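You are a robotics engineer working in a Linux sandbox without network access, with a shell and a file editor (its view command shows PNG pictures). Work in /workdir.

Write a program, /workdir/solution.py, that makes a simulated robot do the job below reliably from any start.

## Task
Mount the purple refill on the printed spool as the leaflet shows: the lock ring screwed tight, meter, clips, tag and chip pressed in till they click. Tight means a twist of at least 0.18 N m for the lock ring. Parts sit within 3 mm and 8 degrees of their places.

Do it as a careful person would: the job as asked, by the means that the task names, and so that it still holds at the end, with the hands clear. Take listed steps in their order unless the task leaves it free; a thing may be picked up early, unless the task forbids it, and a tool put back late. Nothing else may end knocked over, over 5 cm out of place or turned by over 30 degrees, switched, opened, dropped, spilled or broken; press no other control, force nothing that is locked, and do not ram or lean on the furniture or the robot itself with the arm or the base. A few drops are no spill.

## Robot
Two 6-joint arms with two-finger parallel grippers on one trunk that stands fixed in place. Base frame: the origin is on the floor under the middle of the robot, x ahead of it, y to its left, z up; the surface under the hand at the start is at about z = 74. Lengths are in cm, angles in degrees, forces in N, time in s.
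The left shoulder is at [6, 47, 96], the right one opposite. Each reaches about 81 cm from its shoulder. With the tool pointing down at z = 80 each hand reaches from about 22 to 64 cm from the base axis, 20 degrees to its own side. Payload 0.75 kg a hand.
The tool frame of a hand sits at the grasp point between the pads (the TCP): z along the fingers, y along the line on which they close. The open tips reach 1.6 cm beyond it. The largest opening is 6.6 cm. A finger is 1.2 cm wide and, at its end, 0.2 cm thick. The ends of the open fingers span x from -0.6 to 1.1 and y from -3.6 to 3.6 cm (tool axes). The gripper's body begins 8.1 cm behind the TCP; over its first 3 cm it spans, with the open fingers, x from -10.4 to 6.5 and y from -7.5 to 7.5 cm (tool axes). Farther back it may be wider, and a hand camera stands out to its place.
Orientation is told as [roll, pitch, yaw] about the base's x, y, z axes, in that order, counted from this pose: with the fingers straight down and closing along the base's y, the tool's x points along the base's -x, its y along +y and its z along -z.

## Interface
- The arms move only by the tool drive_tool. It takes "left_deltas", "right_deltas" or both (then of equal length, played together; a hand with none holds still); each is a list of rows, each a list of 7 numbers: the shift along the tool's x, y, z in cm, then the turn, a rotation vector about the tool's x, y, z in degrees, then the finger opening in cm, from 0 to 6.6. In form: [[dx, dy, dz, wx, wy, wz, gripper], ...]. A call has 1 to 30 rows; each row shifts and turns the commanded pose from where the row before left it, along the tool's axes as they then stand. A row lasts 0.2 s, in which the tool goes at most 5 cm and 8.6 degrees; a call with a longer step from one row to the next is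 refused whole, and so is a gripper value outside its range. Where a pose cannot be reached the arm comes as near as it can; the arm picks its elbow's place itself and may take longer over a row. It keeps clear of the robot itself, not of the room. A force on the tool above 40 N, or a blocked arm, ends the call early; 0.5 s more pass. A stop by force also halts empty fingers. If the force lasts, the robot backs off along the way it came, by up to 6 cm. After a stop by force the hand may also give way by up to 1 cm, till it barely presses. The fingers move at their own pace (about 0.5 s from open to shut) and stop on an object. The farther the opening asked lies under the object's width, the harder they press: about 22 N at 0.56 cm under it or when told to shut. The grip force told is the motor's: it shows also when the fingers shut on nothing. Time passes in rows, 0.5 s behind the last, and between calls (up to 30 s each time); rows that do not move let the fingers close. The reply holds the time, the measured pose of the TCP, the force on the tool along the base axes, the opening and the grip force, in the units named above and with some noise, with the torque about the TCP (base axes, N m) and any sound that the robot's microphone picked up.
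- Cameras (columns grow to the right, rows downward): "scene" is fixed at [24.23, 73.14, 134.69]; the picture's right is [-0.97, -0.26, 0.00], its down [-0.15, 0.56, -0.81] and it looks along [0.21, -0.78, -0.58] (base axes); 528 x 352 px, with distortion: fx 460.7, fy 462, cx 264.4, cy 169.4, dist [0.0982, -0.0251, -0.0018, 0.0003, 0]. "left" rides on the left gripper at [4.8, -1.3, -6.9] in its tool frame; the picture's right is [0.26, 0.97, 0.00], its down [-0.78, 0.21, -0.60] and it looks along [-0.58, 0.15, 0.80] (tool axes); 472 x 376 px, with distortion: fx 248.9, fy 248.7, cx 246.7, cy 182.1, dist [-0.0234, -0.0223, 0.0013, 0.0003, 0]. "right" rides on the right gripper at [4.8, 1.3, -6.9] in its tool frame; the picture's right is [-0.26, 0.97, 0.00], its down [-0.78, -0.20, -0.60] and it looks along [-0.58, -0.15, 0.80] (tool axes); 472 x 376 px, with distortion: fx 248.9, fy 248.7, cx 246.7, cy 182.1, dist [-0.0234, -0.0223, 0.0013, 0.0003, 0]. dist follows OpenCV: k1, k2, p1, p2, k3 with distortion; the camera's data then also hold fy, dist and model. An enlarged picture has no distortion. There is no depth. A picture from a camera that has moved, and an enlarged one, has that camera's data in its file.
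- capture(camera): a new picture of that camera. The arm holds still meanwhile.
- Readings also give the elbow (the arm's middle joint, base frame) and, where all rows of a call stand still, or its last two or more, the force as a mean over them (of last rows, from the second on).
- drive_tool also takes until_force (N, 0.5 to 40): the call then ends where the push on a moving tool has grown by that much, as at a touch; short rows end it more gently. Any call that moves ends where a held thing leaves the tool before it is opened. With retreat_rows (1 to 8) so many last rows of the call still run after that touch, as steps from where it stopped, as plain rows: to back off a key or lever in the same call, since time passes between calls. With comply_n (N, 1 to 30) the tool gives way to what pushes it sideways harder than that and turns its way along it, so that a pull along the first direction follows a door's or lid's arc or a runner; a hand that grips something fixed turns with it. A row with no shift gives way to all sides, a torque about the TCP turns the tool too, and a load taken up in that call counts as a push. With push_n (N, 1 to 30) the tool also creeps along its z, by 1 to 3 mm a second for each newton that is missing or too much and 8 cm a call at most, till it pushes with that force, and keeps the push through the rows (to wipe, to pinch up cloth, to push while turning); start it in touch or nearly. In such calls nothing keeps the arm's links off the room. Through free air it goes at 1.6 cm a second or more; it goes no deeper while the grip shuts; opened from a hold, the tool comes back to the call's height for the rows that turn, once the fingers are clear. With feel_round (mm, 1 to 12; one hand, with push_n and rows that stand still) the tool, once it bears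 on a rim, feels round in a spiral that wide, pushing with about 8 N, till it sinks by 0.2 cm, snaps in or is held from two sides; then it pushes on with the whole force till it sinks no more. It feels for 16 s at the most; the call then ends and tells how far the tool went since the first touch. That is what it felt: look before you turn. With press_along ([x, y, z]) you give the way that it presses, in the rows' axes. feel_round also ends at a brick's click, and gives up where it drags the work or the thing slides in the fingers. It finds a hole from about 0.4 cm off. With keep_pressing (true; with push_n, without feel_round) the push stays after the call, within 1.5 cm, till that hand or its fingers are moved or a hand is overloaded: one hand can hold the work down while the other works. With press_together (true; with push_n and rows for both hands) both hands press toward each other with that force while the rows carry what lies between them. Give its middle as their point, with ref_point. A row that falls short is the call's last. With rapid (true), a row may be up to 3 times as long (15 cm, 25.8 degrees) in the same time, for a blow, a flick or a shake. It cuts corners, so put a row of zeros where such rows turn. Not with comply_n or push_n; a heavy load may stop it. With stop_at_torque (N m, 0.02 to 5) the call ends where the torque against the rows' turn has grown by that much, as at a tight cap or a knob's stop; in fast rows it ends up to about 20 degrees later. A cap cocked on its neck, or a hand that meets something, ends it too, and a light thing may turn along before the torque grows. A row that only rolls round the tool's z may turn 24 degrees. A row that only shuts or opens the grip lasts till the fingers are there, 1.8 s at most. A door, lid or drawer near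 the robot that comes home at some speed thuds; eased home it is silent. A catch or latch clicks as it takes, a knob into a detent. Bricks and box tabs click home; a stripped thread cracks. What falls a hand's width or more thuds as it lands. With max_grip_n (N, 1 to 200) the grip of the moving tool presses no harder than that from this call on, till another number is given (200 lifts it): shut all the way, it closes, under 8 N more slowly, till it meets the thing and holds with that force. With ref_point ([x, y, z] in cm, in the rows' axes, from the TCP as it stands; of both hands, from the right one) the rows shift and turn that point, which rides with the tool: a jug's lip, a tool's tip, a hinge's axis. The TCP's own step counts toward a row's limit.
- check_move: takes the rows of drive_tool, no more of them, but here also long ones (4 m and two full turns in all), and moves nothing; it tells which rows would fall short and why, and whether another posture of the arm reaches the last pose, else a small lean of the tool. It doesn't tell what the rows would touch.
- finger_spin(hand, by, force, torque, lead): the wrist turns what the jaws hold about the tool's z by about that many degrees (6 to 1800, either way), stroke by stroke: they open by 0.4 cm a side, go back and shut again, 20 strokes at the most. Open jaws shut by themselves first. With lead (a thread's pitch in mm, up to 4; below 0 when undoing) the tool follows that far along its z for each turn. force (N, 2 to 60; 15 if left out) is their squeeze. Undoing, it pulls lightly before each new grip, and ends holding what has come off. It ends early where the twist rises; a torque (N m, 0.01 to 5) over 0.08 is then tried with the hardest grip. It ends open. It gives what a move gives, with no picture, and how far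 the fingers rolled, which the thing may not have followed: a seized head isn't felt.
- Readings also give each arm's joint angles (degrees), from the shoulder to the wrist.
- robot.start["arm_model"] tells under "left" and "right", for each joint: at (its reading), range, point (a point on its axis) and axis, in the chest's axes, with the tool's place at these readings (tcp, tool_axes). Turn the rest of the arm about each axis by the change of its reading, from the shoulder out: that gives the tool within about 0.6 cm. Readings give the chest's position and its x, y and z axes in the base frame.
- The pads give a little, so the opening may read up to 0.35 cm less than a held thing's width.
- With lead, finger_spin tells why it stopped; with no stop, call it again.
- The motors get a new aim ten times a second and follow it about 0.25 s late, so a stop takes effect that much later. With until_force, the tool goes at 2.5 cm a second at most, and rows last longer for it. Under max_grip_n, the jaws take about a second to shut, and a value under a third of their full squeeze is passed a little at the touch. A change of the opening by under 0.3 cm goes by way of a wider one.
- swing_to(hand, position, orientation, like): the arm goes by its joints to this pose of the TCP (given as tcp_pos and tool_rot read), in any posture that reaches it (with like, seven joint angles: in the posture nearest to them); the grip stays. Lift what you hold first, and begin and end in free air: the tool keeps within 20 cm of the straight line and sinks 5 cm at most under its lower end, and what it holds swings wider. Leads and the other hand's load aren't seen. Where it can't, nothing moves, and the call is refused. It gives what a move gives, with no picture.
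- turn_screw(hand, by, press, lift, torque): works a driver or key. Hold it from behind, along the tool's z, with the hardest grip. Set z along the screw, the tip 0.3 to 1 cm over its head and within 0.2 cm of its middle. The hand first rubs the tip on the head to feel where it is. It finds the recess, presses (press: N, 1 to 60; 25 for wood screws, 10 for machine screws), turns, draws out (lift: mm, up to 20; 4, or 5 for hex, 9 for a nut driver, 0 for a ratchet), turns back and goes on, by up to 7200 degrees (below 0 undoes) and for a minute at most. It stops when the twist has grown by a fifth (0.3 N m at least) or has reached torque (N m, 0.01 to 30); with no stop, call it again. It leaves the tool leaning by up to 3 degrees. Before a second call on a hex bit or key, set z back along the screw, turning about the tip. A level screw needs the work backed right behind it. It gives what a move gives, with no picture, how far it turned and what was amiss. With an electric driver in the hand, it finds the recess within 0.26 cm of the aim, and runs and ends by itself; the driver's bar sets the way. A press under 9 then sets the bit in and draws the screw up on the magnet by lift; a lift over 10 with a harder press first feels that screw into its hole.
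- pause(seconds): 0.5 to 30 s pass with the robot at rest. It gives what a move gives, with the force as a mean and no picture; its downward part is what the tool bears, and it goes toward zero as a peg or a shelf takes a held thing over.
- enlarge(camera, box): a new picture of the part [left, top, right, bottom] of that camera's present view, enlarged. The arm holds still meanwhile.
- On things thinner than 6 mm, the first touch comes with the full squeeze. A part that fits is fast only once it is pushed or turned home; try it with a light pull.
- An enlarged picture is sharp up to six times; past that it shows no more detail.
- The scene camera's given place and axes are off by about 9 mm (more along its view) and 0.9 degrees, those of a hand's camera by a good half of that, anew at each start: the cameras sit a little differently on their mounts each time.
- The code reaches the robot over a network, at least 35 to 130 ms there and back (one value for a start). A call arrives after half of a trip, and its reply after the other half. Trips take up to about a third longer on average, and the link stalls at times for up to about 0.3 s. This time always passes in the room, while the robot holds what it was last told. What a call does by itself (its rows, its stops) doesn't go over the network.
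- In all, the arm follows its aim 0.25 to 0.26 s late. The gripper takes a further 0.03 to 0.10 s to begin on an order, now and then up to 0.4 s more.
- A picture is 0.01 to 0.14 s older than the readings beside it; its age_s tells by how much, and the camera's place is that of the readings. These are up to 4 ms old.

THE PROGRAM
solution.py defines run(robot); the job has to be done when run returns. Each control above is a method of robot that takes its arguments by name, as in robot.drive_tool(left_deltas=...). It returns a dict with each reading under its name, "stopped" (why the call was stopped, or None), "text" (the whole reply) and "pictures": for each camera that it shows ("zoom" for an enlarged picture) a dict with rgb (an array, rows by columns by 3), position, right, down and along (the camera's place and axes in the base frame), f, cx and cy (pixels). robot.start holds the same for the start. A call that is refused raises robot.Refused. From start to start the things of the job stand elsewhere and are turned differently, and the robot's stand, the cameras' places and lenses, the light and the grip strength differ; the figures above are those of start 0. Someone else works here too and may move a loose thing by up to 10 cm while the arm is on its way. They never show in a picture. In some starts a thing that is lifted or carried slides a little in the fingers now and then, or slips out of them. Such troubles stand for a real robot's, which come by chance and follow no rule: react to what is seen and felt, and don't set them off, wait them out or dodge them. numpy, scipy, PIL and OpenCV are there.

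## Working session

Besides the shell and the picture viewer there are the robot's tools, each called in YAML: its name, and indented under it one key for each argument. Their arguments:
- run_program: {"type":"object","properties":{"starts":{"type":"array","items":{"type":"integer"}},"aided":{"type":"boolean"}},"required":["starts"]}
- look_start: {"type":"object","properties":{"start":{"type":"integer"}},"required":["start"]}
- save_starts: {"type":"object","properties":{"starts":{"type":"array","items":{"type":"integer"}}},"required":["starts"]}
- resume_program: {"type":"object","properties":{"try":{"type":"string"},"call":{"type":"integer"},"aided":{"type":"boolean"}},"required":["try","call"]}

Start 0 reads:
time_s: 0.0
left_tcp_pos: [32.7, 13.4, 103.43]
left_tool_rot: [0.7, 0.4, -0.2]
left_ft_force: [-0.2, -0.3, 0.3]
left_torque: [0.04, -0.01, -0.02]
left_opening: 6.59
left_gripper_force: 0.1
left_joint angles: [51.6, 14.4, 0.0, 76.0, -0.1, 90.5, 51.3]
left_elbow: [14.2, 36.69, 123.6]
right_tcp_pos: [27.14, -9.84, 106.01]
right_tool_rot: [-0.8, 0.4, 0.2]
right_ft_force: [0.6, 0.2, 0.5]
right_torque: [-0.01, 0.02, -0.03]
right_opening: 6.59
right_gripper_force: 0.1
right_joint angles: [60.4, 14.2, 0.0, 71.3, 0.0, 95.4, 60.1]
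right_elbow: [12.49, -35.62, 123.61]
chest position: [-0.0, 0.0, 95.99]
chest axes: [[1.0, 0.0004, 0.0], [-0.0004, 1.0, 0.0], [0.0, 0.0, 1.0]]
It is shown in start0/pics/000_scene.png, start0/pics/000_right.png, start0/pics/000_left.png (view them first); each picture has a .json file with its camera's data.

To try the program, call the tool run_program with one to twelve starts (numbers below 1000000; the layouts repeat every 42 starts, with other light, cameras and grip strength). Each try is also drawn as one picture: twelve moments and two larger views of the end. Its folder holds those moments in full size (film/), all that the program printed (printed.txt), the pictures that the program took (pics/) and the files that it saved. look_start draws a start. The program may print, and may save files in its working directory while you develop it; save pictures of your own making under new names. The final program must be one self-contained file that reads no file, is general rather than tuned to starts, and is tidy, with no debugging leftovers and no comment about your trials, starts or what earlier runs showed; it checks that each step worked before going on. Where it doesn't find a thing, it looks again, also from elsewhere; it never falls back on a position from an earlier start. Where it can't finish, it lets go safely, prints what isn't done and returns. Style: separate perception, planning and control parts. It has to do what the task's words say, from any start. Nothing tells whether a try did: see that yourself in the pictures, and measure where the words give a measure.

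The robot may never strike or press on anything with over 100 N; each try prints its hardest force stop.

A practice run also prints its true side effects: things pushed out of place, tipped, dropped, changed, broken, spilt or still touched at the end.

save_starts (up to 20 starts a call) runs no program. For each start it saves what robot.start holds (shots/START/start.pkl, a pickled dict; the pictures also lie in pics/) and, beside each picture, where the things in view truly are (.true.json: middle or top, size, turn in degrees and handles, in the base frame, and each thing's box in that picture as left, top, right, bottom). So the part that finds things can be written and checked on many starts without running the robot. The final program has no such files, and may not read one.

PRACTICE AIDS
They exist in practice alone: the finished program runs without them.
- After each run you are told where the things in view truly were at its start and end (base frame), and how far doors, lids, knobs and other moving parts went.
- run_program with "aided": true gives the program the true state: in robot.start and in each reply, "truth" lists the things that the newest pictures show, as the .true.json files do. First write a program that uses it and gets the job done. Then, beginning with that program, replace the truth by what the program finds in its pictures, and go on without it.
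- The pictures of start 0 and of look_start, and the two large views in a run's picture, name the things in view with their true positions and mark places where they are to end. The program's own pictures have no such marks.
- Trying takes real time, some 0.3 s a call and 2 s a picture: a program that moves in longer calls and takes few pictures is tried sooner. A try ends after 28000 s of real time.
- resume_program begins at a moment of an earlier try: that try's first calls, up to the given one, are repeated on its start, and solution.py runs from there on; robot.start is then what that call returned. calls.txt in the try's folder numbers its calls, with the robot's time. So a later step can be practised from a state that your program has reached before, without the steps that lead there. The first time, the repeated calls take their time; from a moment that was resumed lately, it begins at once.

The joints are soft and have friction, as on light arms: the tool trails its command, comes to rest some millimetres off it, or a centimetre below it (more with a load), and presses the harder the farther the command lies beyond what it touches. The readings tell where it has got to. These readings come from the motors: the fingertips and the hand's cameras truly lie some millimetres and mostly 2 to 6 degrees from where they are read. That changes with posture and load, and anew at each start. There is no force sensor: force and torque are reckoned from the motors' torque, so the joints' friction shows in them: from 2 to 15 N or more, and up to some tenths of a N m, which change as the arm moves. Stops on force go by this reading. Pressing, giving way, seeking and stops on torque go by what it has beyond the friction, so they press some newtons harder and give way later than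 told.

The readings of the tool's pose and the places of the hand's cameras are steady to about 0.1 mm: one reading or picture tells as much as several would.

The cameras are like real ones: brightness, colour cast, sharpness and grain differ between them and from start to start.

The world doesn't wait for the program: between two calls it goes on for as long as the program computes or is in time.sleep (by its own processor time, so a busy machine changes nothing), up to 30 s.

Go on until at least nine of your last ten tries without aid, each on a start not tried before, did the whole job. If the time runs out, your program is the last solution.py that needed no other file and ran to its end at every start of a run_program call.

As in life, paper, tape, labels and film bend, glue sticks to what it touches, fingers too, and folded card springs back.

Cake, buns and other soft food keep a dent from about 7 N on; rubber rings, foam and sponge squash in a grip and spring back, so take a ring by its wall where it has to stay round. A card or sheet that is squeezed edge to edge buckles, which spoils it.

```bash
cd /workdir; ls -laR . | head -50; cat start0/pics/*.json; nproc; free -g; python3 -c "import cv2, scipy, numpy; print(cv2.__version__, scipy.__version__, numpy.__version__)"; pip list 2>/dev/null
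```

```text
.:
total 16
drwxr-xr-x  4 agent agent 4096 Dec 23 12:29 .
drwxr-xr-x 22 root  root  4096 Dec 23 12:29 ..
drwxr-xr-x  2 agent agent 4096 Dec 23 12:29 pics
drwxr-xr-x  3 agent agent 4096 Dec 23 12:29 start0

./pics:
total 8
drwxr-xr-x 2 agent agent 4096 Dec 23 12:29 .
drwxr-xr-x 4 agent agent 4096 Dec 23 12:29 ..

./start0:
total 12
drwxr-xr-x 3 agent agent 4096 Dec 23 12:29 .
drwxr-xr-x 4 agent agent 4096 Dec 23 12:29 ..
drwxr-xr-x 2 agent agent 4096 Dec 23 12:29 pics

./start0/pics:
total 816
drwxr-xr-x 2 agent agent   4096 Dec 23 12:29 .
drwxr-xr-x 3 agent agent   4096 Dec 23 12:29 ..
-rw-r--r-- 1 agent agent    275 Jan  1  1970 000_left.json
-rw-r--r-- 1 agent agent 281249 Jan  1  1970 000_left.png
-rw-r--r-- 1 agent agent    277 Jan  1  1970 000_right.json
-rw-r--r-- 1 agent agent 244543 Jan  1  1970 000_right.png
-rw-r--r-- 1 agent agent    276 Jan  1  1970 000_scene.json
-rw-r--r-- 1 agent agent 283221 Jan  1  1970 000_scene.png
{"position": [27.95, 12.05, 110.38], "right": [-0.2547, 0.9669, 0.0117], "down": [0.7802, 0.1984, 0.5933], "along": [0.5713, 0.1602, -0.8049], "f": 248.9, "cx": 246.7, "cy": 182.1, "fy": 248.7, "dist": [-0.0234, -0.0223, 0.0013, 0.0003, 0], "model": "radial", "age_s": 0.023}{"position": [22.35, -8.54, 112.95], "right": [0.2505, 0.9679, -0.0172], "down": [0.7809, -0.1915, 0.5945], "along": [0.5722, -0.1623, -0.8039], "f": 248.9, "cx": 246.7, "cy": 182.1, "fy": 248.7, "dist": [-0.0234, -0.0223, 0.0013, 0.0003, 0], "model": "radial", "age_s": 0.032}{"position": [24.23, 73.14, 134.69], "right": [-0.9653, -0.2613, 0.0], "down": [-0.1522, 0.5623, -0.8128], "along": [0.2124, -0.7846, -0.5826], "f": 460.7, "cx": 264.4, "cy": 169.4, "fy": 462.0, "dist": [0.0982, -0.0251, -0.0018, 0.0003, 0], "model": "radial", "age_s": 0.098}2
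               total        used        free      shared  buff/cache   available
Mem:               3           0           3           0           0           3
Swap:              0           0           0
4.12.0 1.16.1 2.3.5
```

View /workdir/start0/pics/000_scene.png

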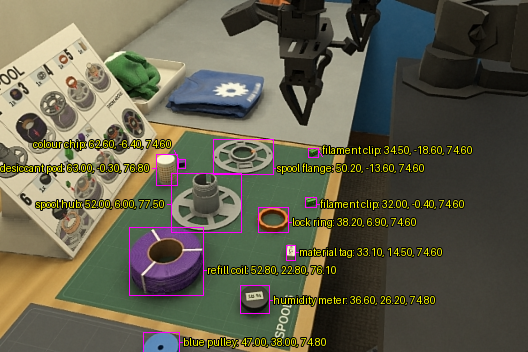

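View /workdir/start0/pics/000_right.png

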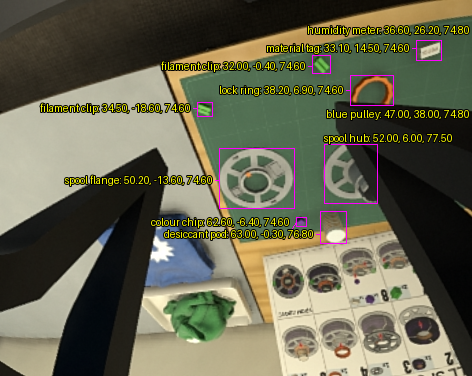

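View /workdir/start0/pics/000_left.png

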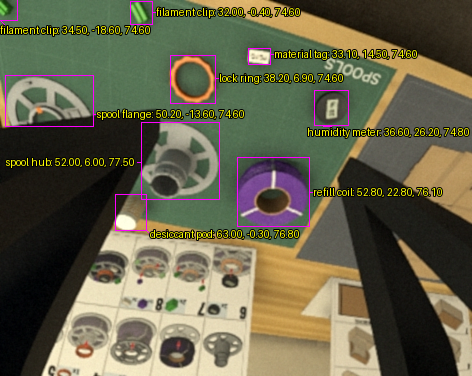

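save_starts:
  starts: [0,1,2,3,4,5,6,7,8,9,10,11,12,13,14,15,16,17,18,19]

```text
shots/0: start.pkl, pics/000_scene.true.json, pics/000_right.true.json, pics/000_left.true.json
shots/1: start.pkl, pics/000_scene.true.json, pics/000_right.true.json, pics/000_left.true.json
shots/2: start.pkl, pics/000_scene.true.json, pics/000_right.true.json, pics/000_left.true.json
shots/3: start.pkl, pics/000_scene.true.json, pics/000_right.true.json, pics/000_left.true.json
shots/4: start.pkl, pics/000_scene.true.json, pics/000_right.true.json, pics/000_left.true.json
shots/5: start.pkl, pics/000_scene.true.json, pics/000_right.true.json, pics/000_left.true.json
shots/6: start.pkl, pics/000_scene.true.json, pics/000_right.true.json, pics/000_left.true.json
shots/7: start.pkl, pics/000_scene.true.json, pics/000_right.true.json, pics/000_left.true.json
shots/8: start.pkl, pics/000_scene.true.json, pics/000_right.true.json, pics/000_left.true.json
shots/9: start.pkl, pics/000_scene.true.json, pics/000_right.true.json, pics/000_left.true.json
shots/10: start.pkl, pics/000_scene.true.json, pics/000_right.true.json, pics/000_left.true.json
shots/11: start.pkl, pics/000_scene.true.json, pics/000_right.true.json, pics/000_left.true.json
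shots/12: start.pkl, pics/000_scene.true.json, pics/000_right.true.json, pics/000_left.true.json
shots/13: start.pkl, pics/000_scene.true.json, pics/000_right.true.json, pics/000_left.true.json
shots/14: start.pkl, pics/000_scene.true.json, pics/000_right.true.json, pics/000_left.true.json
shots/15: start.pkl, pics/000_scene.true.json, pics/000_right.true.json, pics/000_left.true.json
shots/16: start.pkl, pics/000_scene.true.json, pics/000_right.true.json, pics/000_left.true.json
shots/17: start.pkl, pics/000_scene.true.json, pics/000_right.true.json, pics/000_left.true.json
shots/18: start.pkl, pics/000_scene.true.json, pics/000_right.true.json, pics/000_left.true.json
shots/19: start.pkl, pics/000_scene.true.json, pics/000_right.true.json, pics/000_left.true.json
```

```bash
cd /workdir; cat > solution.py <<'E'
import pickle
def run(robot):
    s=robot.start
    print({k:v for k,v in s.items() if k!='pictures'})
    r=robot.enlarge(camera='scene',box=[0,20,150,260])
    print(r['text']); print({k:v for k,v in r.items() if k!='pictures'})
    print({k:(v if k!='rgb' else v.shape) for k,v in r['pictures']['zoom'].items()})
    robot.enlarge(camera='left',box=[60,230,260,376])
    robot.enlarge(camera='right',box=[260,230,460,376])
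    robot.enlarge(camera='scene',box=[120,130,340,320])
    robot.enlarge(camera='scene',box=[165,165,253,240])
    robot.enlarge(camera='scene',box=[200,125,288,184])
    print(dir(robot))
E
```

```text
(no output)
```

run_program:
  starts: [0]
  aided: true

```text
start 0: the program ran to its end; ended at 0 s after 6 calls; force stops 0; side effects: none; picture: runs/002_start0/film.png
truly, at the start (base frame, cm): spool hub middle [52.0, 6.0, 77.5], turned -90.0 degrees; refill coil middle [52.8, 22.8, 76.1], turned 47.0 degrees; spool flange middle [50.2, -13.6, 74.6], turned -157.0 degrees; desiccant pod middle [63.0, -0.3, 76.8], turned 153.0 degrees; lock ring middle [38.2, 6.9, 74.6], turned -112.0 degrees; humidity meter middle [36.6, 26.2, 74.8], turned -157.0 degrees; filament clip middle [32.0, -0.4, 74.6], turned 127.0 degrees; filament clip middle [34.5, -18.6, 74.6], turned -35.0 degrees; material tag middle [33.1, 14.5, 74.6], turned -82.0 degrees; colour chip middle [62.6, -6.4, 74.6], turned -146.0 degrees; blue pulley middle [47.0, 38.0, 74.8], turned 90.0 degrees
truly, at the end (base frame, cm): spool hub middle [52.0, 6.0, 77.5], turned -90.0 degrees; refill coil middle [52.8, 22.8, 76.1], turned 47.0 degrees; spool flange middle [50.2, -13.6, 74.6], turned -157.0 degrees; desiccant pod middle [63.0, -0.3, 76.8], turned 153.0 degrees; lock ring middle [38.2, 6.9, 74.6], turned -112.0 degrees; humidity meter middle [36.6, 26.2, 74.8], turned -157.0 degrees; filament clip middle [32.0, -0.4, 74.6], turned 127.0 degrees; filament clip middle [34.5, -18.6, 74.6], turned -35.0 degrees; material tag middle [33.1, 14.5, 74.6], turned -82.0 degrees; colour chip middle [62.6, -6.4, 74.6], turned -146.0 degrees; blue pulley middle [47.0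, 38.0, 74.8], turned 90.0 degrees
': [27.14, -9.85, 9.99], 'tool_axes': [[-1.0, -0.0038, 0.0067], [-0.0039, 0.9999, -0.0142], [-0.0067, -0.0142, -0.9999]]}}}
1.50 times; it has an f, cx and cy of its own
{'stopped': None, 'text': '1.50 times; it has an f, cx and cy of its own', '1.50 times; it has an f, cx and cy of its own': '', 'truth': [{'name': 'spool hub', 'centre': [52.0, 6.0, 77.5], 'size': [13.8, 13.8, 7.1], 'yaw': -90.0, 'tilt': 0, 'foot_top_z': [74.0, 81.1]}, {'name': 'refill coil', 'centre': [52.8, 22.8, 76.1], 'size': [11.6, 11.6, 4.2], 'yaw': 47.0, 'tilt': 0, 'foot_top_z': [74.0, 78.2]}, {'name': 'spool flange', 'centre': [50.2, -13.6, 74.6], 'size': [13.8, 13.8, 1.2], 'yaw': -157.0, 'tilt': 0, 'foot_top_z': [74.0, 75.2]}, {'name': 'desiccant pod', 'centre': [63.0, -0.3, 76.8], 'size': [3.7, 3.7, 5.7], 'yaw': 153.0, 'tilt': 0, 'foot_top_z': [74.0, 79.7]}, {'name': 'lock ring', 'centre': [38.2, 6.9, 74.6], 'size': [5.9, 5.9, 1.2], 'yaw': -112.0, 'tilt': 0, 'foot_top_z': [74.0, 75.2]}, {'name': 'humidity meter', 'centre': [36.6, 26.2, 74.8], 'size': [4.5, 4.5, 1.7], 'yaw': -157.0, 'tilt': 0, 'foot_top_z': [74.0, 75.7]}, {'name': 'filament clip', 'centre': [32.0, -0.4, 74.6], 'size': [1.2, 2.0, 1.3], 'yaw': 127.0, 'tilt': 0, 'foot_top_z': [74.0, 75.3]}, {'name': 'filament clip', 'centre': [34.5, -18.6, 74.6], 'size': [1.2, 2.0, 1.3], 'yaw': -35.0, 'tilt': 0, 'foot_top_z': [74.0, 75.3]}, {'name': 'material tag', 'centre': [33.1, 14.5, 74.6], 'size': [2.6, 1.4, 1.2], 'yaw': -82.0, 'tilt': 0, 'foot_top_z': [74.0, 75.2]}, {'name': 'colour chip', 'centre': [62.6, -6.4, 74.6], 'size': [1.4, 1.4, 1.2], 'yaw': -146.0, 'tilt': 0, 'foot_top_z': [74.0, 75.2]}, {'name': 'blue pulley', 'centre': [47.0, 38.0, 74.8], 'size': [4.6, 4.6, 1.7], 'yaw': 90.0, 'tilt': 0, 'foot_top_z':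 [74.0, 75.7]}]}
{'position': array([ 24.23,  73.14, 134.69]), 'right': array([-0.9653, -0.2613,  0.    ]), 'down': array([-0.1522,  0.5623, -0.8128]), 'along': array([ 0.2124, -0.7846, -0.5826]), 'f': 691.1, 'cx': 404.5, 'cy': 219.6, 'age_s': 0.035, 'rgb': (354, 528, 3)}
['Refused', '__class__', '__delattr__', '__dict__', '__dir__', '__doc__', '__eq__', '__firstlineno__', '__format__', '__ge__', '__getattr__', '__getattribute__', '__getstate__', '__gt__', '__hash__', '__init__', '__init_subclass__', '__le__', '__lt__', '__module__', '__ne__', '__new__', '__reduce__', '__reduce_ex__', '__repr__', '__setattr__', '__sizeof__', '__static_attributes__', '__str__', '__subclasshook__', '__weakref__', '_answer', '_n', 'start']
```

```bash
cd /workdir; ls -R runs/002_start0; head -c 5000 runs/002_start0/printed.txt; cat shots/0/pics/000_scene.true.json; ls -R shots/0
```

```text
runs/002_start0:
calls.txt
film
film.png
pics
printed.txt
solution.py

runs/002_start0/film:
00_0s.png
01_0s.png
02_0s.png
03_0s.png
04_0s.png
05_0s.png
06_0s.png
07_0s.png
08_0s.png
09_0s.png
10_0s.png
11_0s.png

runs/002_start0/pics:
000_left.json
000_left.png
000_right.json
000_right.png
000_scene.json
000_scene.png
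001_zoom.json
001_zoom.png
002_zoom.json
002_zoom.png
003_zoom.json
003_zoom.png
004_zoom.json
004_zoom.png
005_zoom.json
005_zoom.png
006_zoom.json
006_zoom.png
{'stopped': None, 'text': 'time_s: 0.0\nleft_tcp_pos: [32.7, 13.4, 103.43]\nleft_tool_rot: [0.7, 0.4, -0.2]\nleft_ft_force: [-0.2, -0.3, 0.3]\nleft_torque: [0.04, -0.01, -0.02]\nleft_opening: 6.59\nleft_gripper_force: 0.1\nleft_joint angles: [51.6, 14.4, 0.0, 76.0, -0.1, 90.5, 51.3]\nleft_elbow: [14.2, 36.69, 123.6]\nright_tcp_pos: [27.14, -9.84, 106.01]\nright_tool_rot: [-0.8, 0.4, 0.2]\nright_ft_force: [0.6, 0.2, 0.5]\nright_torque: [-0.01, 0.02, -0.03]\nright_opening: 6.59\nright_gripper_force: 0.1\nright_joint angles: [60.4, 14.2, 0.0, 71.3, 0.0, 95.4, 60.1]\nright_elbow: [12.49, -35.62, 123.61]\nchest position: [-0.0, 0.0, 95.99]\nchest axes: [[1.0, 0.0004, 0.0], [-0.0004, 1.0, 0.0], [0.0, 0.0, 1.0]]', 'time_s': 0.0, 'left_tcp_pos': [32.7, 13.4, 103.43], 'left_tool_rot': [0.7, 0.4, -0.2], 'left_ft_force': [-0.2, -0.3, 0.3], 'left_torque': [0.04, -0.01, -0.02], 'left_opening': 6.59, 'left_gripper_force': 0.1, 'left_joint angles': [51.6, 14.4, 0.0, 76.0, -0.1, 90.5, 51.3], 'left_elbow': [14.2, 36.69, 123.6], 'right_tcp_pos': [27.14, -9.84, 106.01], 'right_tool_rot': [-0.8, 0.4, 0.2], 'right_ft_force': [0.6, 0.2, 0.5], 'right_torque': [-0.01, 0.02, -0.03], 'right_opening': 6.59, 'right_gripper_force': 0.1, 'right_joint angles': [60.4, 14.2, 0.0, 71.3, 0.0, 95.4, 60.1], 'right_elbow': [12.49, -35.62, 123.61], 'chest position': [-0.0, 0.0, 95.99], 'chest axes': [[1.0, 0.0004, 0.0], [-0.0004, 1.0, 0.0], [0.0, 0.0, 1.0]], 'truth': [{'name': 'spool hub', 'centre': [52.0, 6.0, 77.5], 'size': [13.8, 13.8, 7.1], 'yaw': -90.0, 'tilt': 0, 'foot_top_z': [74.0, 81.1]}, {'name': 'refill coil', 'centre': [52.8, 22.8, 76.1],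 'size': [11.6, 11.6, 4.2], 'yaw': 47.0, 'tilt': 0, 'foot_top_z': [74.0, 78.2]}, {'name': 'spool flange', 'centre': [50.2, -13.6, 74.6], 'size': [13.8, 13.8, 1.2], 'yaw': -157.0, 'tilt': 0, 'foot_top_z': [74.0, 75.2]}, {'name': 'desiccant pod', 'centre': [63.0, -0.3, 76.8], 'size': [3.7, 3.7, 5.7], 'yaw': 153.0, 'tilt': 0, 'foot_top_z': [74.0, 79.7]}, {'name': 'lock ring', 'centre': [38.2, 6.9, 74.6], 'size': [5.9, 5.9, 1.2], 'yaw': -112.0, 'tilt': 0, 'foot_top_z': [74.0, 75.2]}, {'name': 'humidity meter', 'centre': [36.6, 26.2, 74.8], 'size': [4.5, 4.5, 1.7], 'yaw': -157.0, 'tilt': 0, 'foot_top_z': [74.0, 75.7]}, {'name': 'filament clip', 'centre': [32.0, -0.4, 74.6], 'size': [1.2, 2.0, 1.3], 'yaw': 127.0, 'tilt': 0, 'foot_top_z': [74.0, 75.3]}, {'name': 'filament clip', 'centre': [34.5, -18.6, 74.6], 'size': [1.2, 2.0, 1.3], 'yaw': -35.0, 'tilt': 0, 'foot_top_z': [74.0, 75.3]}, {'name': 'material tag', 'centre': [33.1, 14.5, 74.6], 'size': [2.6, 1.4, 1.2], 'yaw': -82.0, 'tilt': 0, 'foot_top_z': [74.0, 75.2]}, {'name': 'colour chip', 'centre': [62.6, -6.4, 74.6], 'size': [1.4, 1.4, 1.2], 'yaw': -146.0, 'tilt': 0, 'foot_top_z': [74.0, 75.2]}, {'name': 'blue pulley', 'centre': [47.0, 38.0, 74.8], 'size': [4.6, 4.6, 1.7], 'yaw': 90.0, 'tilt': 0, 'foot_top_z': [74.0, 75.7]}], 'arm_model': {'left': {'at': [51.58, 14.36, 0.0, 75.96, -0.06, 90.48, 51.35], 'range': [[-175.0, 175.0], [-104.0, 70.0], [0.0, 0.0], [2.0, 178.0], [-175.0, 175.0], [-105.0, 126.0], [-175.0, 175.0]], 'point': [[6.0, 47.0, -4.8], [6.0, 47.0, 0.0], [6.0, 47.0, 0.0], [14.21, 36.65, 27.58], [26.64, 20.98, 27.47], [32.85, 13.15, 27.41], [32.77, 13.27, 16.94]], 'axis': [[0.0, 0.0, -1.0], [0.7834, 0.6215, 0.0], [0.0, 0.0, 0.0], [0.7834, 0.6215, 0.0], [-0.6215, 0.7834, 0.0057], [0.7834, 0.6215, 0.0011], [0.0078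, -0.0117, 0.9999]], 'slides': [False, False, False, False, False, False, False], 'tcp': [32.71, 13.38, 7.44], 'tool_axes': [[-1.0, 0.0032, 0.0071], [0.0032, 0.9999, 0.0116], [-0.007, 0.0117, -0.9999]]}, 'right': {'at': [60.38, 14.23, 0.0, 71.3, -0.03, 95.39, 60.12], 'range': [[-175.0, 175.0], [-104.0, 70.0], [0.0, 0.0], [2.0, 178.0], [-175.0, 175.0], [-105.0, 126.0], [-175.0, 175.0]], 'point': [[6.0, -47.0, -4.81], [6.0, -47.0, 0.0], [6.0, -47.0, 0.0], [12.5, -35.57, 27.62], [22.35, -18.24, 29.18], [27.28, -9.57, 29.96], [27.2, -9.72, 19.48]], 'axis': [[0.0, 0.0, 1.0], [-0.8694, 0.4942, 0.0], [0.0, 0.0, 0.0], [-0.8694, 0.4942, 0.0], [0.4927, 0.8667, 0.078], [-0.8693, 0.4942, -0.0005], [-0.0075, -0.0142, -0.9999]], 'slides': [False, False, False, False, False, False, False], 'tcp': [27.14, -9.85, 9.99], 'tool_axes': [[-1.0, -0.0038, 0.0067], [-0.0039, 0.9999, -0.0142], [-0.0067, -0.0142, -0.9999]]}}}
1.50 times; it has an f, cx and cy of its own
{'stopped': None, 'text': '1.50 times; it has an f, cx and cy of its own', '1.50 times; it has an f, cx and cy of its own': '', 'truth': [{'name': 'spool hub', 'centre': [52.0, 6.0, 77.5], 'size': [13.8, 13.8, 7.1], 'yaw': -90.0, 'tilt': 0, 'foot_top_z': [74.0, 81.1]}, {'name': 'refill coil', 'centre': [52.8, 22.8, 76.1], 'size': [11.6, 11.6, 4.2], 'yaw': 47.0, 'tilt': 0, 'foot_top_z': [74.0, 78.2]}, {'name': 'spool flange', 'centre': [50.2, -13.6, 74.6], 'size': [13.8, 13.8, 1.2], 'yaw': -157.0, 'tilt': 0, 'foot_top_z': [74.0, 75.2]}, {'name': 'desiccant pod', 'centre': [63.0, -0.3, 76.8], 's{"time_s": 0.0, "things": [{"name": "spool hub", "centre": [52.0, 6.0, 77.5], "size": [13.8, 13.8, 7.1], "yaw": -90.0, "tilt": 0, "foot_top_z": [74.0, 81.1], "box": [171, 173, 241, 232]}, {"name": "refill coil", "centre": [52.8, 22.8, 76.1],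 "size": [11.6, 11.6, 4.2], "yaw": 47.0, "tilt": 0, "foot_top_z": [74.0, 78.2], "box": [129, 227, 203, 295]}, {"name": "spool flange", "centre": [50.2, -13.6, 74.6], "size": [13.8, 13.8, 1.2], "yaw": -157.0, "tilt": 0, "foot_top_z": [74.0, 75.2], "box": [213, 139, 273, 174]}, {"name": "desiccant pod", "centre": [63.0, -0.3, 76.8], "size": [3.7, 3.7, 5.7], "yaw": 153.0, "tilt": 0, "foot_top_z": [74.0, 79.7], "box": [156, 154, 177, 185]}, {"name": "lock ring", "centre": [38.2, 6.9, 74.6], "size": [5.9, 5.9, 1.2], "yaw": -112.0, "tilt": 0, "foot_top_z": [74.0, 75.2], "box": [258, 207, 288, 232]}, {"name": "humidity meter", "centre": [36.6, 26.2, 74.8], "size": [4.5, 4.5, 1.7], "yaw": -157.0, "tilt": 0, "foot_top_z": [74.0, 75.7], "box": [240, 285, 269, 313]}, {"name": "filament clip", "centre": [32.0, -0.4, 74.6], "size": [1.2, 2.0, 1.3], "yaw": 127.0, "tilt": 0, "foot_top_z": [74.0, 75.3], "box": [305, 197, 316, 207]}, {"name": "filament clip", "centre": [34.5, -18.6, 74.6], "size": [1.2, 2.0, 1.3], "yaw": -35.0, "tilt": 0, "foot_top_z": [74.0, 75.3], "box": [308, 148, 318, 157]}, {"name": "material tag", "centre": [33.1, 14.5, 74.6], "size": [2.6, 1.4, 1.2], "yaw": -82.0, "tilt": 0, "foot_top_z": [74.0, 75.2], "box": [286, 245, 295, 260]}, {"name": "colour chip", "centre": [62.6, -6.4, 74.6], "size": [1.4, 1.4, 1.2], "yaw": -146.0, "tilt": 0, "foot_top_z": [74.0, 75.2], "box": [178, 159, 185, 168]}, {"name": "blue pulley", "centre": [47.0, 38.0, 74.8], "size": [4.6, 4.6, 1.7], "yaw": 90.0, "tilt": 0, "foot_top_z": [74.0, 75.7], "box": [143, 332, 179, 354]}]}shots/0:
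pics
start.pkl

shots/0/pics:
000_left.json
000_left.png
000_left.true.json
000_right.json
000_right.png
000_right.true.json
000_scene.json
000_scene.png
000_scene.true.json
```

View /workdir/runs/002_start0/film.png

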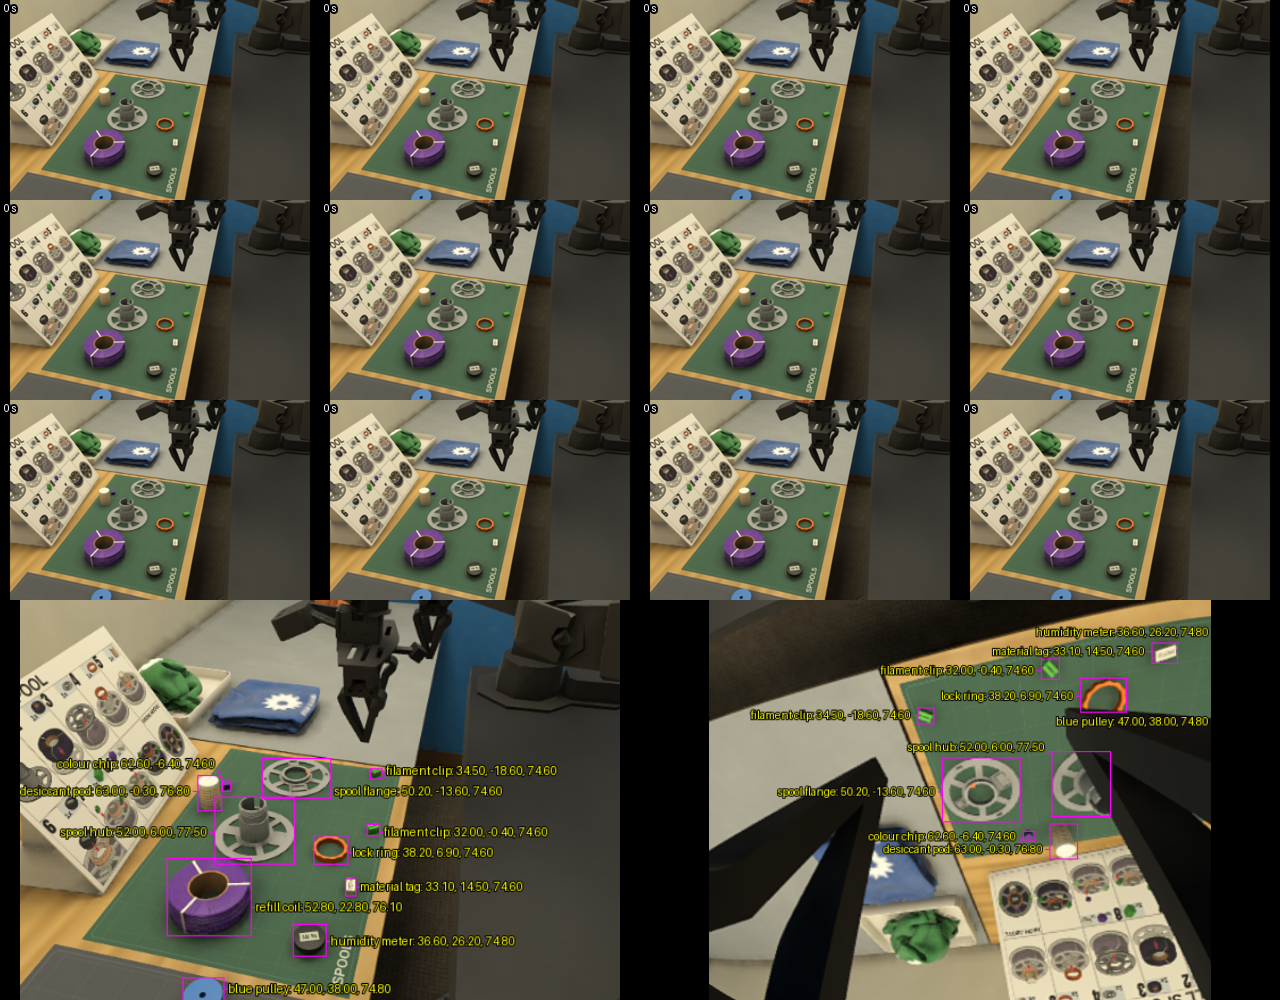

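```bash
cd /workdir; cat > mont.py <<'E'
import sys,cv2,numpy as np
def mont(files,out,cols=2,scale=1.0,rot=False,label=True):
    ims=[cv2.imread(f) if isinstance(f,str) else f for f in files]
    if rot: ims=[i[::-1,::-1].copy() for i in ims]
    ims=[cv2.resize(i,None,fx=scale,fy=scale,interpolation=cv2.INTER_CUBIC if scale>1 else cv2.INTER_AREA) for i in ims]
    h=max(i.shape[0] for i in ims); w=max(i.shape[1] for i in ims)
    rows=(len(ims)+cols-1)//cols
    M=np.zeros((rows*h,cols*w,3),np.uint8)
    for k,i in enumerate(ims):
        if label and isinstance(files[k],str): cv2.putText(i,files[k].split('/')[-1][:-4] if label is True else files[k],(3,12),0,0.4,(0,255,255),1)
        M[k//cols*h:k//cols*h+i.shape[0],k%cols*w:k%cols*w+i.shape[1]]=i
    cv2.imwrite(out,M)
if __name__=='__main__':
    mont(sys.argv[4:],sys.argv[1],int(sys.argv[2]),float(sys.argv[3]))
E
python3 mont.py /tmp/a.png 3 1 runs/002_start0/pics/00[1-6]_zoom.png
python3 -c "
from mont import *
mont([f'shots/{i}/pics/000_scene.png' for i in range(12)],'/tmp/b.png',3,1,label='full')"
```

```text
(no output)
```

View /tmp/a.png

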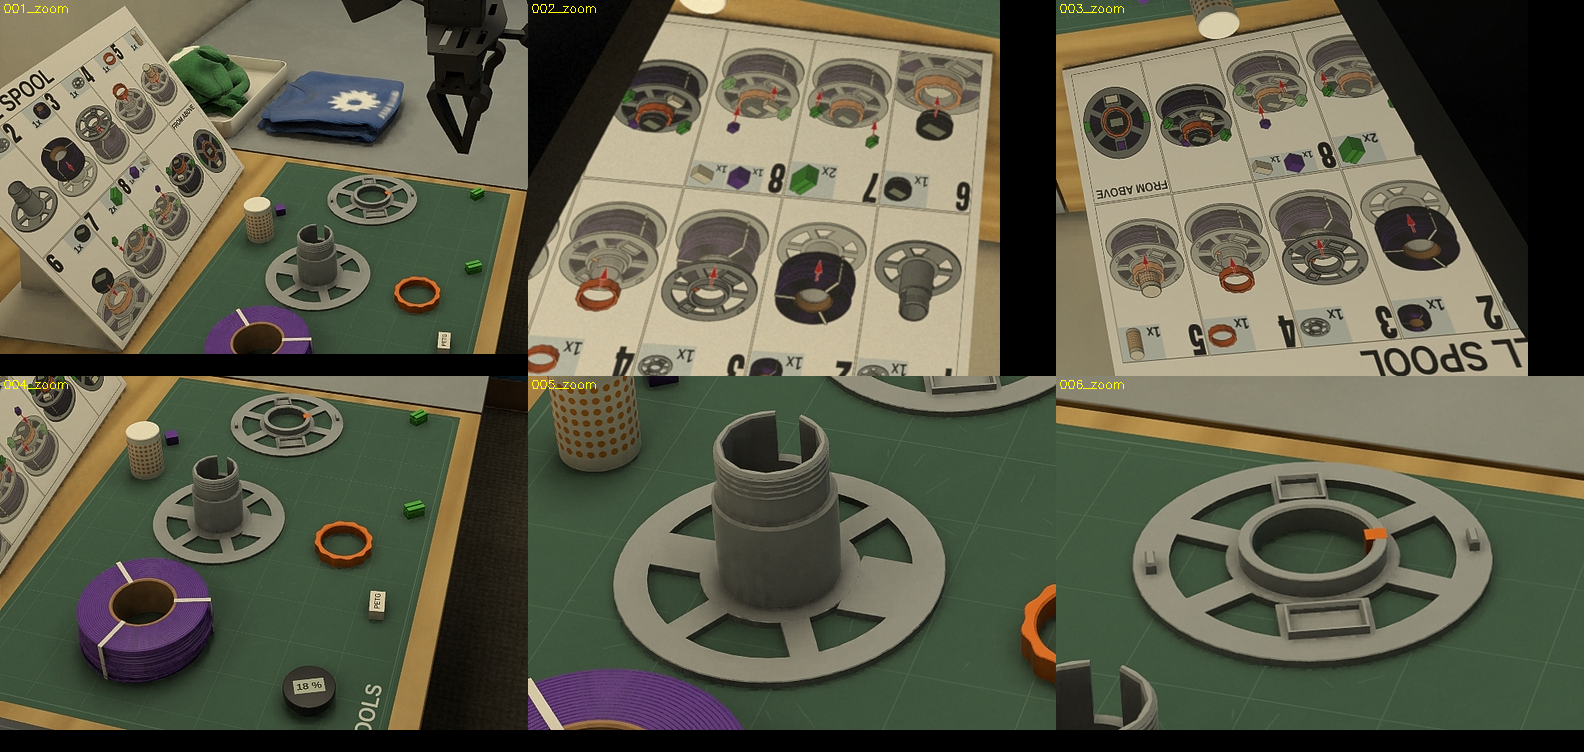

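View /tmp/b.png

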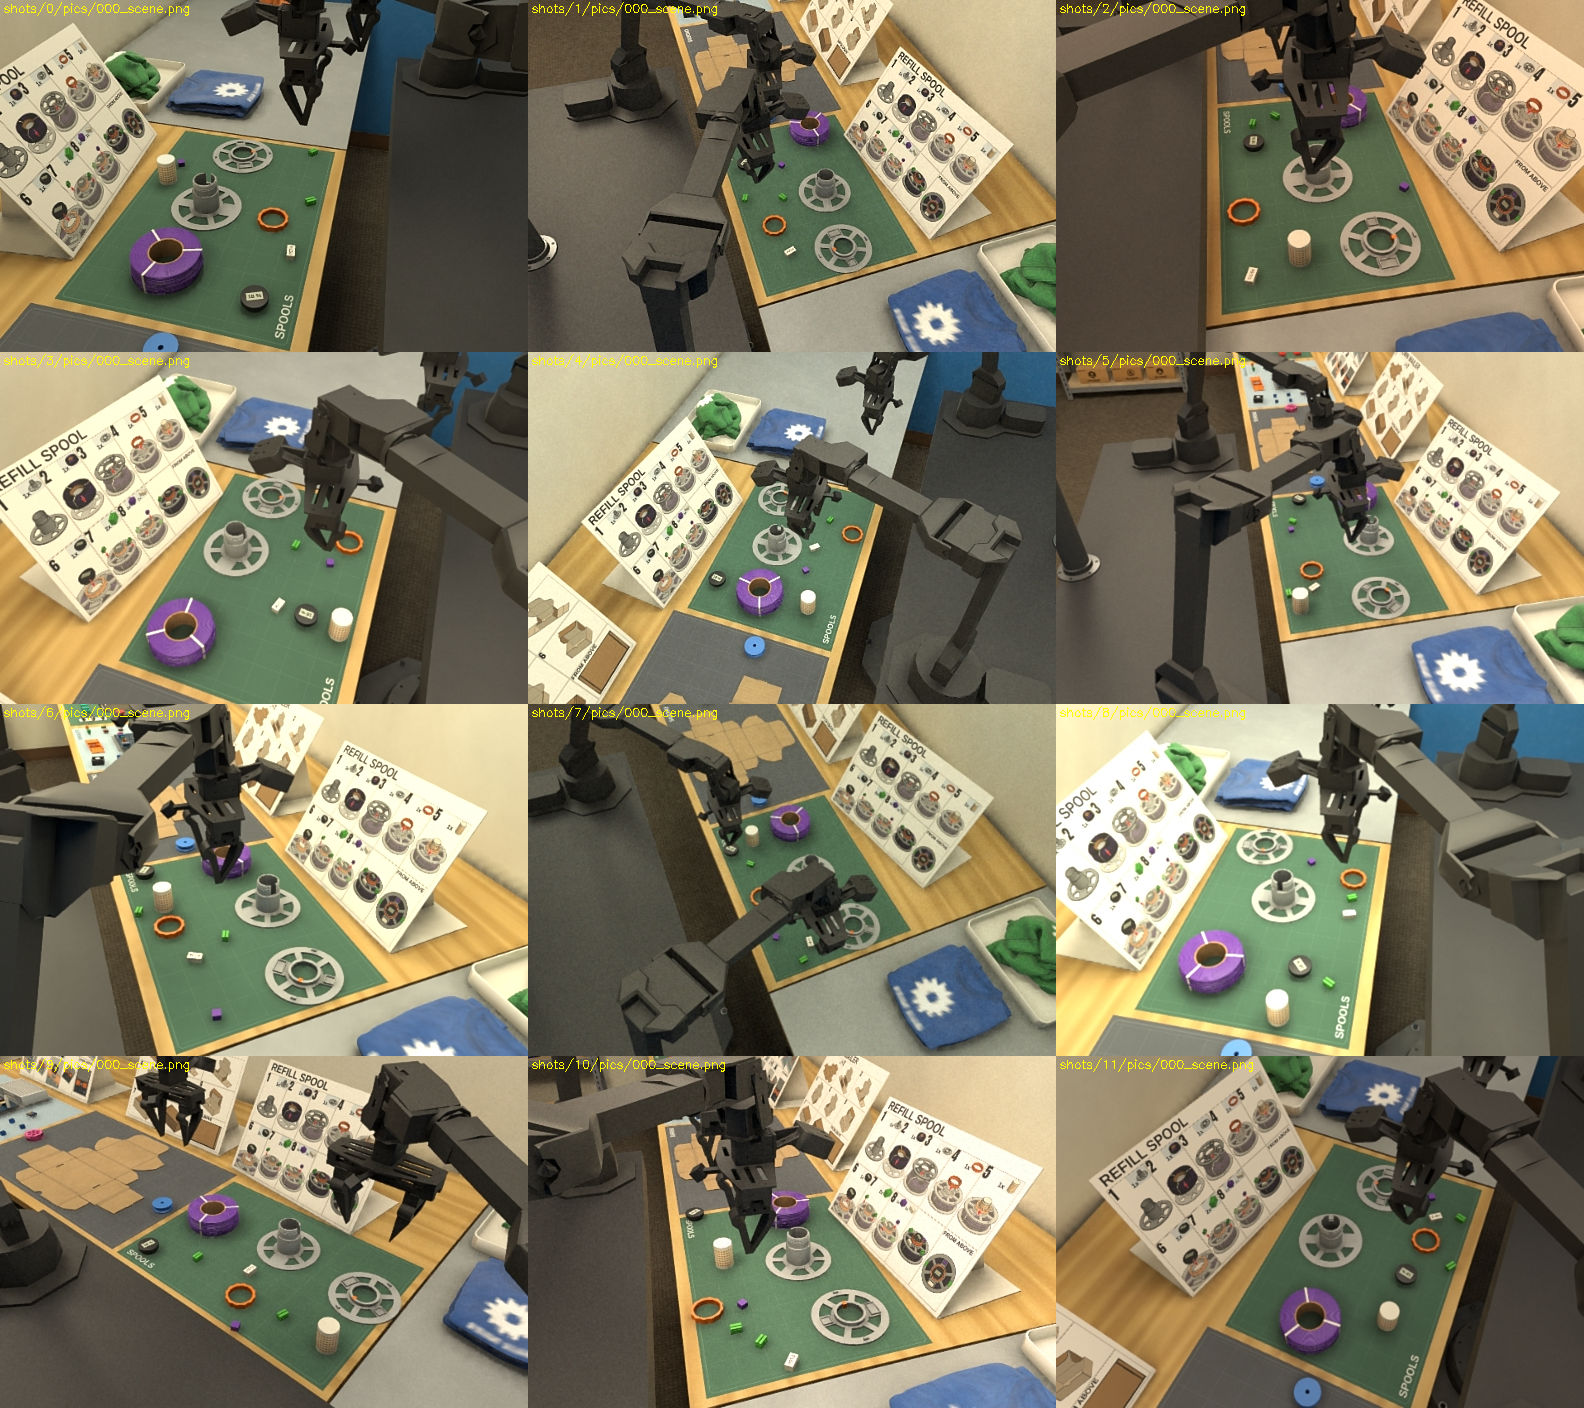

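```bash
cd /workdir; cat > solution.py <<'E'
def run(robot):
    for b in ([0,60,90,160],[45,60,135,160],[85,50,175,140],[115,35,205,125],[40,170,130,260],[80,150,170,240],[115,125,205,215],[140,115,210,185],[170,100,230,160]):
        robot.enlarge(camera='scene',box=b)
E
python3 - <<'E'
import pickle,numpy as np
for i in range(20):
    s=pickle.load(open(f'shots/{i}/start.pkl','rb'))
    import json
    T={}
    for c in ('scene','left','right'):
        for t in json.load(open(f'shots/{i}/pics/000_{c}.true.json'))['things']:
            T[(t['name'],tuple(t['centre']))]=t
    print(i,s['left_tcp_pos'],s['right_tcp_pos'],s['chest position'],s['arm_model']['left']['point'][1],s['arm_model']['right']['point'][1],s['pictures']['scene']['position'],s['pictures']['scene']['rgb'].shape,s['pictures']['left']['rgb'].shape,s['pictures']['left']['f'])
    print('   ',' '.join(f"{k[0].split()[-1]}{list(k[1][:2])}@{t['yaw']:.0f}" for k,t in T.items()), [t['foot_top_z'] for t in T.values()][0])
E
```

```text
0 [32.7, 13.4, 103.43] [27.14, -9.84, 106.01] [-0.0, 0.0, 95.99] [6.0, 47.0, 0.0] [6.0, -47.0, 0.0] [ 24.23  73.14 134.69] (352, 528, 3) (376, 472, 3) 248.9
    hub[52.0, 6.0]@-90 coil[52.8, 22.8]@47 flange[50.2, -13.6]@-157 pod[63.0, -0.3]@153 ring[38.2, 6.9]@-112 meter[36.6, 26.2]@-157 clip[32.0, -0.4]@127 clip[34.5, -18.6]@-35 tag[33.1, 14.5]@-82 chip[62.6, -6.4]@-146 pulley[47.0, 38.0]@90 [74.0, 81.1]
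1 [34.01, 9.56, 103.69] [26.44, -11.54, 106.56] [-0.0, -0.01, 96.0] [6.0, 47.0, 0.0] [6.0, -47.0, 0.0] [ 12.84 -74.35 173.37] (352, 528, 3) (376, 472, 3) 248.9
    hub[48.0, 3.9]@169 coil[51.9, 27.1]@5 flange[45.9, -14.3]@-175 pod[33.5, 39.6]@63 ring[31.7, -3.0]@-109 meter[30.0, 20.0]@44 clip[36.5, 5.0]@29 clip[26.9, 7.9]@156 tag[33.1, -11.7]@16 chip[39.8, 16.5]@37 pulley[42.0, 38.0]@90 leaflet[73.6, 3.3]@-82 [74.0, 81.1]
2 [34.03, 9.16, 100.27] [34.38, -23.71, 105.02] [-0.0, 0.0, 96.03] [6.0, 47.0, 0.0] [6.0, -47.0, 0.0] [ 28.81 -66.02 141.18] (352, 528, 3) (376, 472, 3) 248.9Traceback (most recent call last):
  File "<stdin>", line 10, in <module>
  File "<stdin>", line 10, in <genexpr>
KeyError: 'yaw'
```

run_program:
  starts: [3]

```text
start 3: the program ran to its end; ended at 1 s after 9 calls; force stops 0; side effects: none; picture: runs/003_start3/film.png
truly, at the start (base frame, cm): spool hub middle [57.6, 7.6, 77.5], turned 172.0 degrees; refill coil middle [59.0, 30.2, 76.1], turned 7.0 degrees; spool flange middle [55.8, -10.6, 74.6], turned 180.0 degrees; desiccant pod middle [32.3, 19.3, 76.8], turned -102.0 degrees; lock ring middle [35.2, -2.7, 74.6], turned -85.0 degrees; humidity meter middle [38.8, 18.5, 74.8], turned -4.0 degrees; filament clip middle [41.0, -7.7, 74.6], turned 141.0 degrees; filament clip middle [45.8, 2.2, 74.6], turned 174.0 degrees; material tag middle [44.5, 18.0, 74.6], turned -105.0 degrees; colour chip middle [37.7, 4.3, 74.6], turned 108.0 degrees; blue pulley middle [47.0, 43.0, 74.8], turned 90.0 degrees; brown mailer right inner wall middle [42.3, 52.9, 74.1], turned to -0.0 degrees (shut 90.0, open 0.0)
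truly, at the end (base frame, cm): spool hub middle [57.6, 7.6, 77.5], turned 172.0 degrees; refill coil middle [59.0, 30.2, 76.1], turned 7.0 degrees; spool flange middle [55.8, -10.6, 74.6], turned 180.0 degrees; desiccant pod middle [32.3, 19.3, 76.8], turned -102.0 degrees; lock ring middle [35.2, -2.7, 74.6], turned -85.0 degrees; humidity meter middle [38.8, 18.5, 74.8], turned -4.0 degrees; filament clip middle [41.0, -7.7, 74.6], turned 141.0 degrees; filament clip middle [45.8, 2.2, 74.6], turned 174.0 degrees; material tag middle [44.5, 18.0, 74.6], turned -105.0 degrees; colour chip middle [37.7, 4.3, 74.6], turned 108.0 degrees; blue pulley middle [47.0, 43.0, 74.8], turned 90.0 degrees; brown mailer right inner wall middle [42.3, 52.9, 74.1], turned to -0.0 degrees (shut 90.0, open 0.0)
truly, parts that move: brown mailer right inner wall turns from 90 (shut) to 0 (open) degrees: -0 at the start, -0 to -0 on the way, -0 at the end
```

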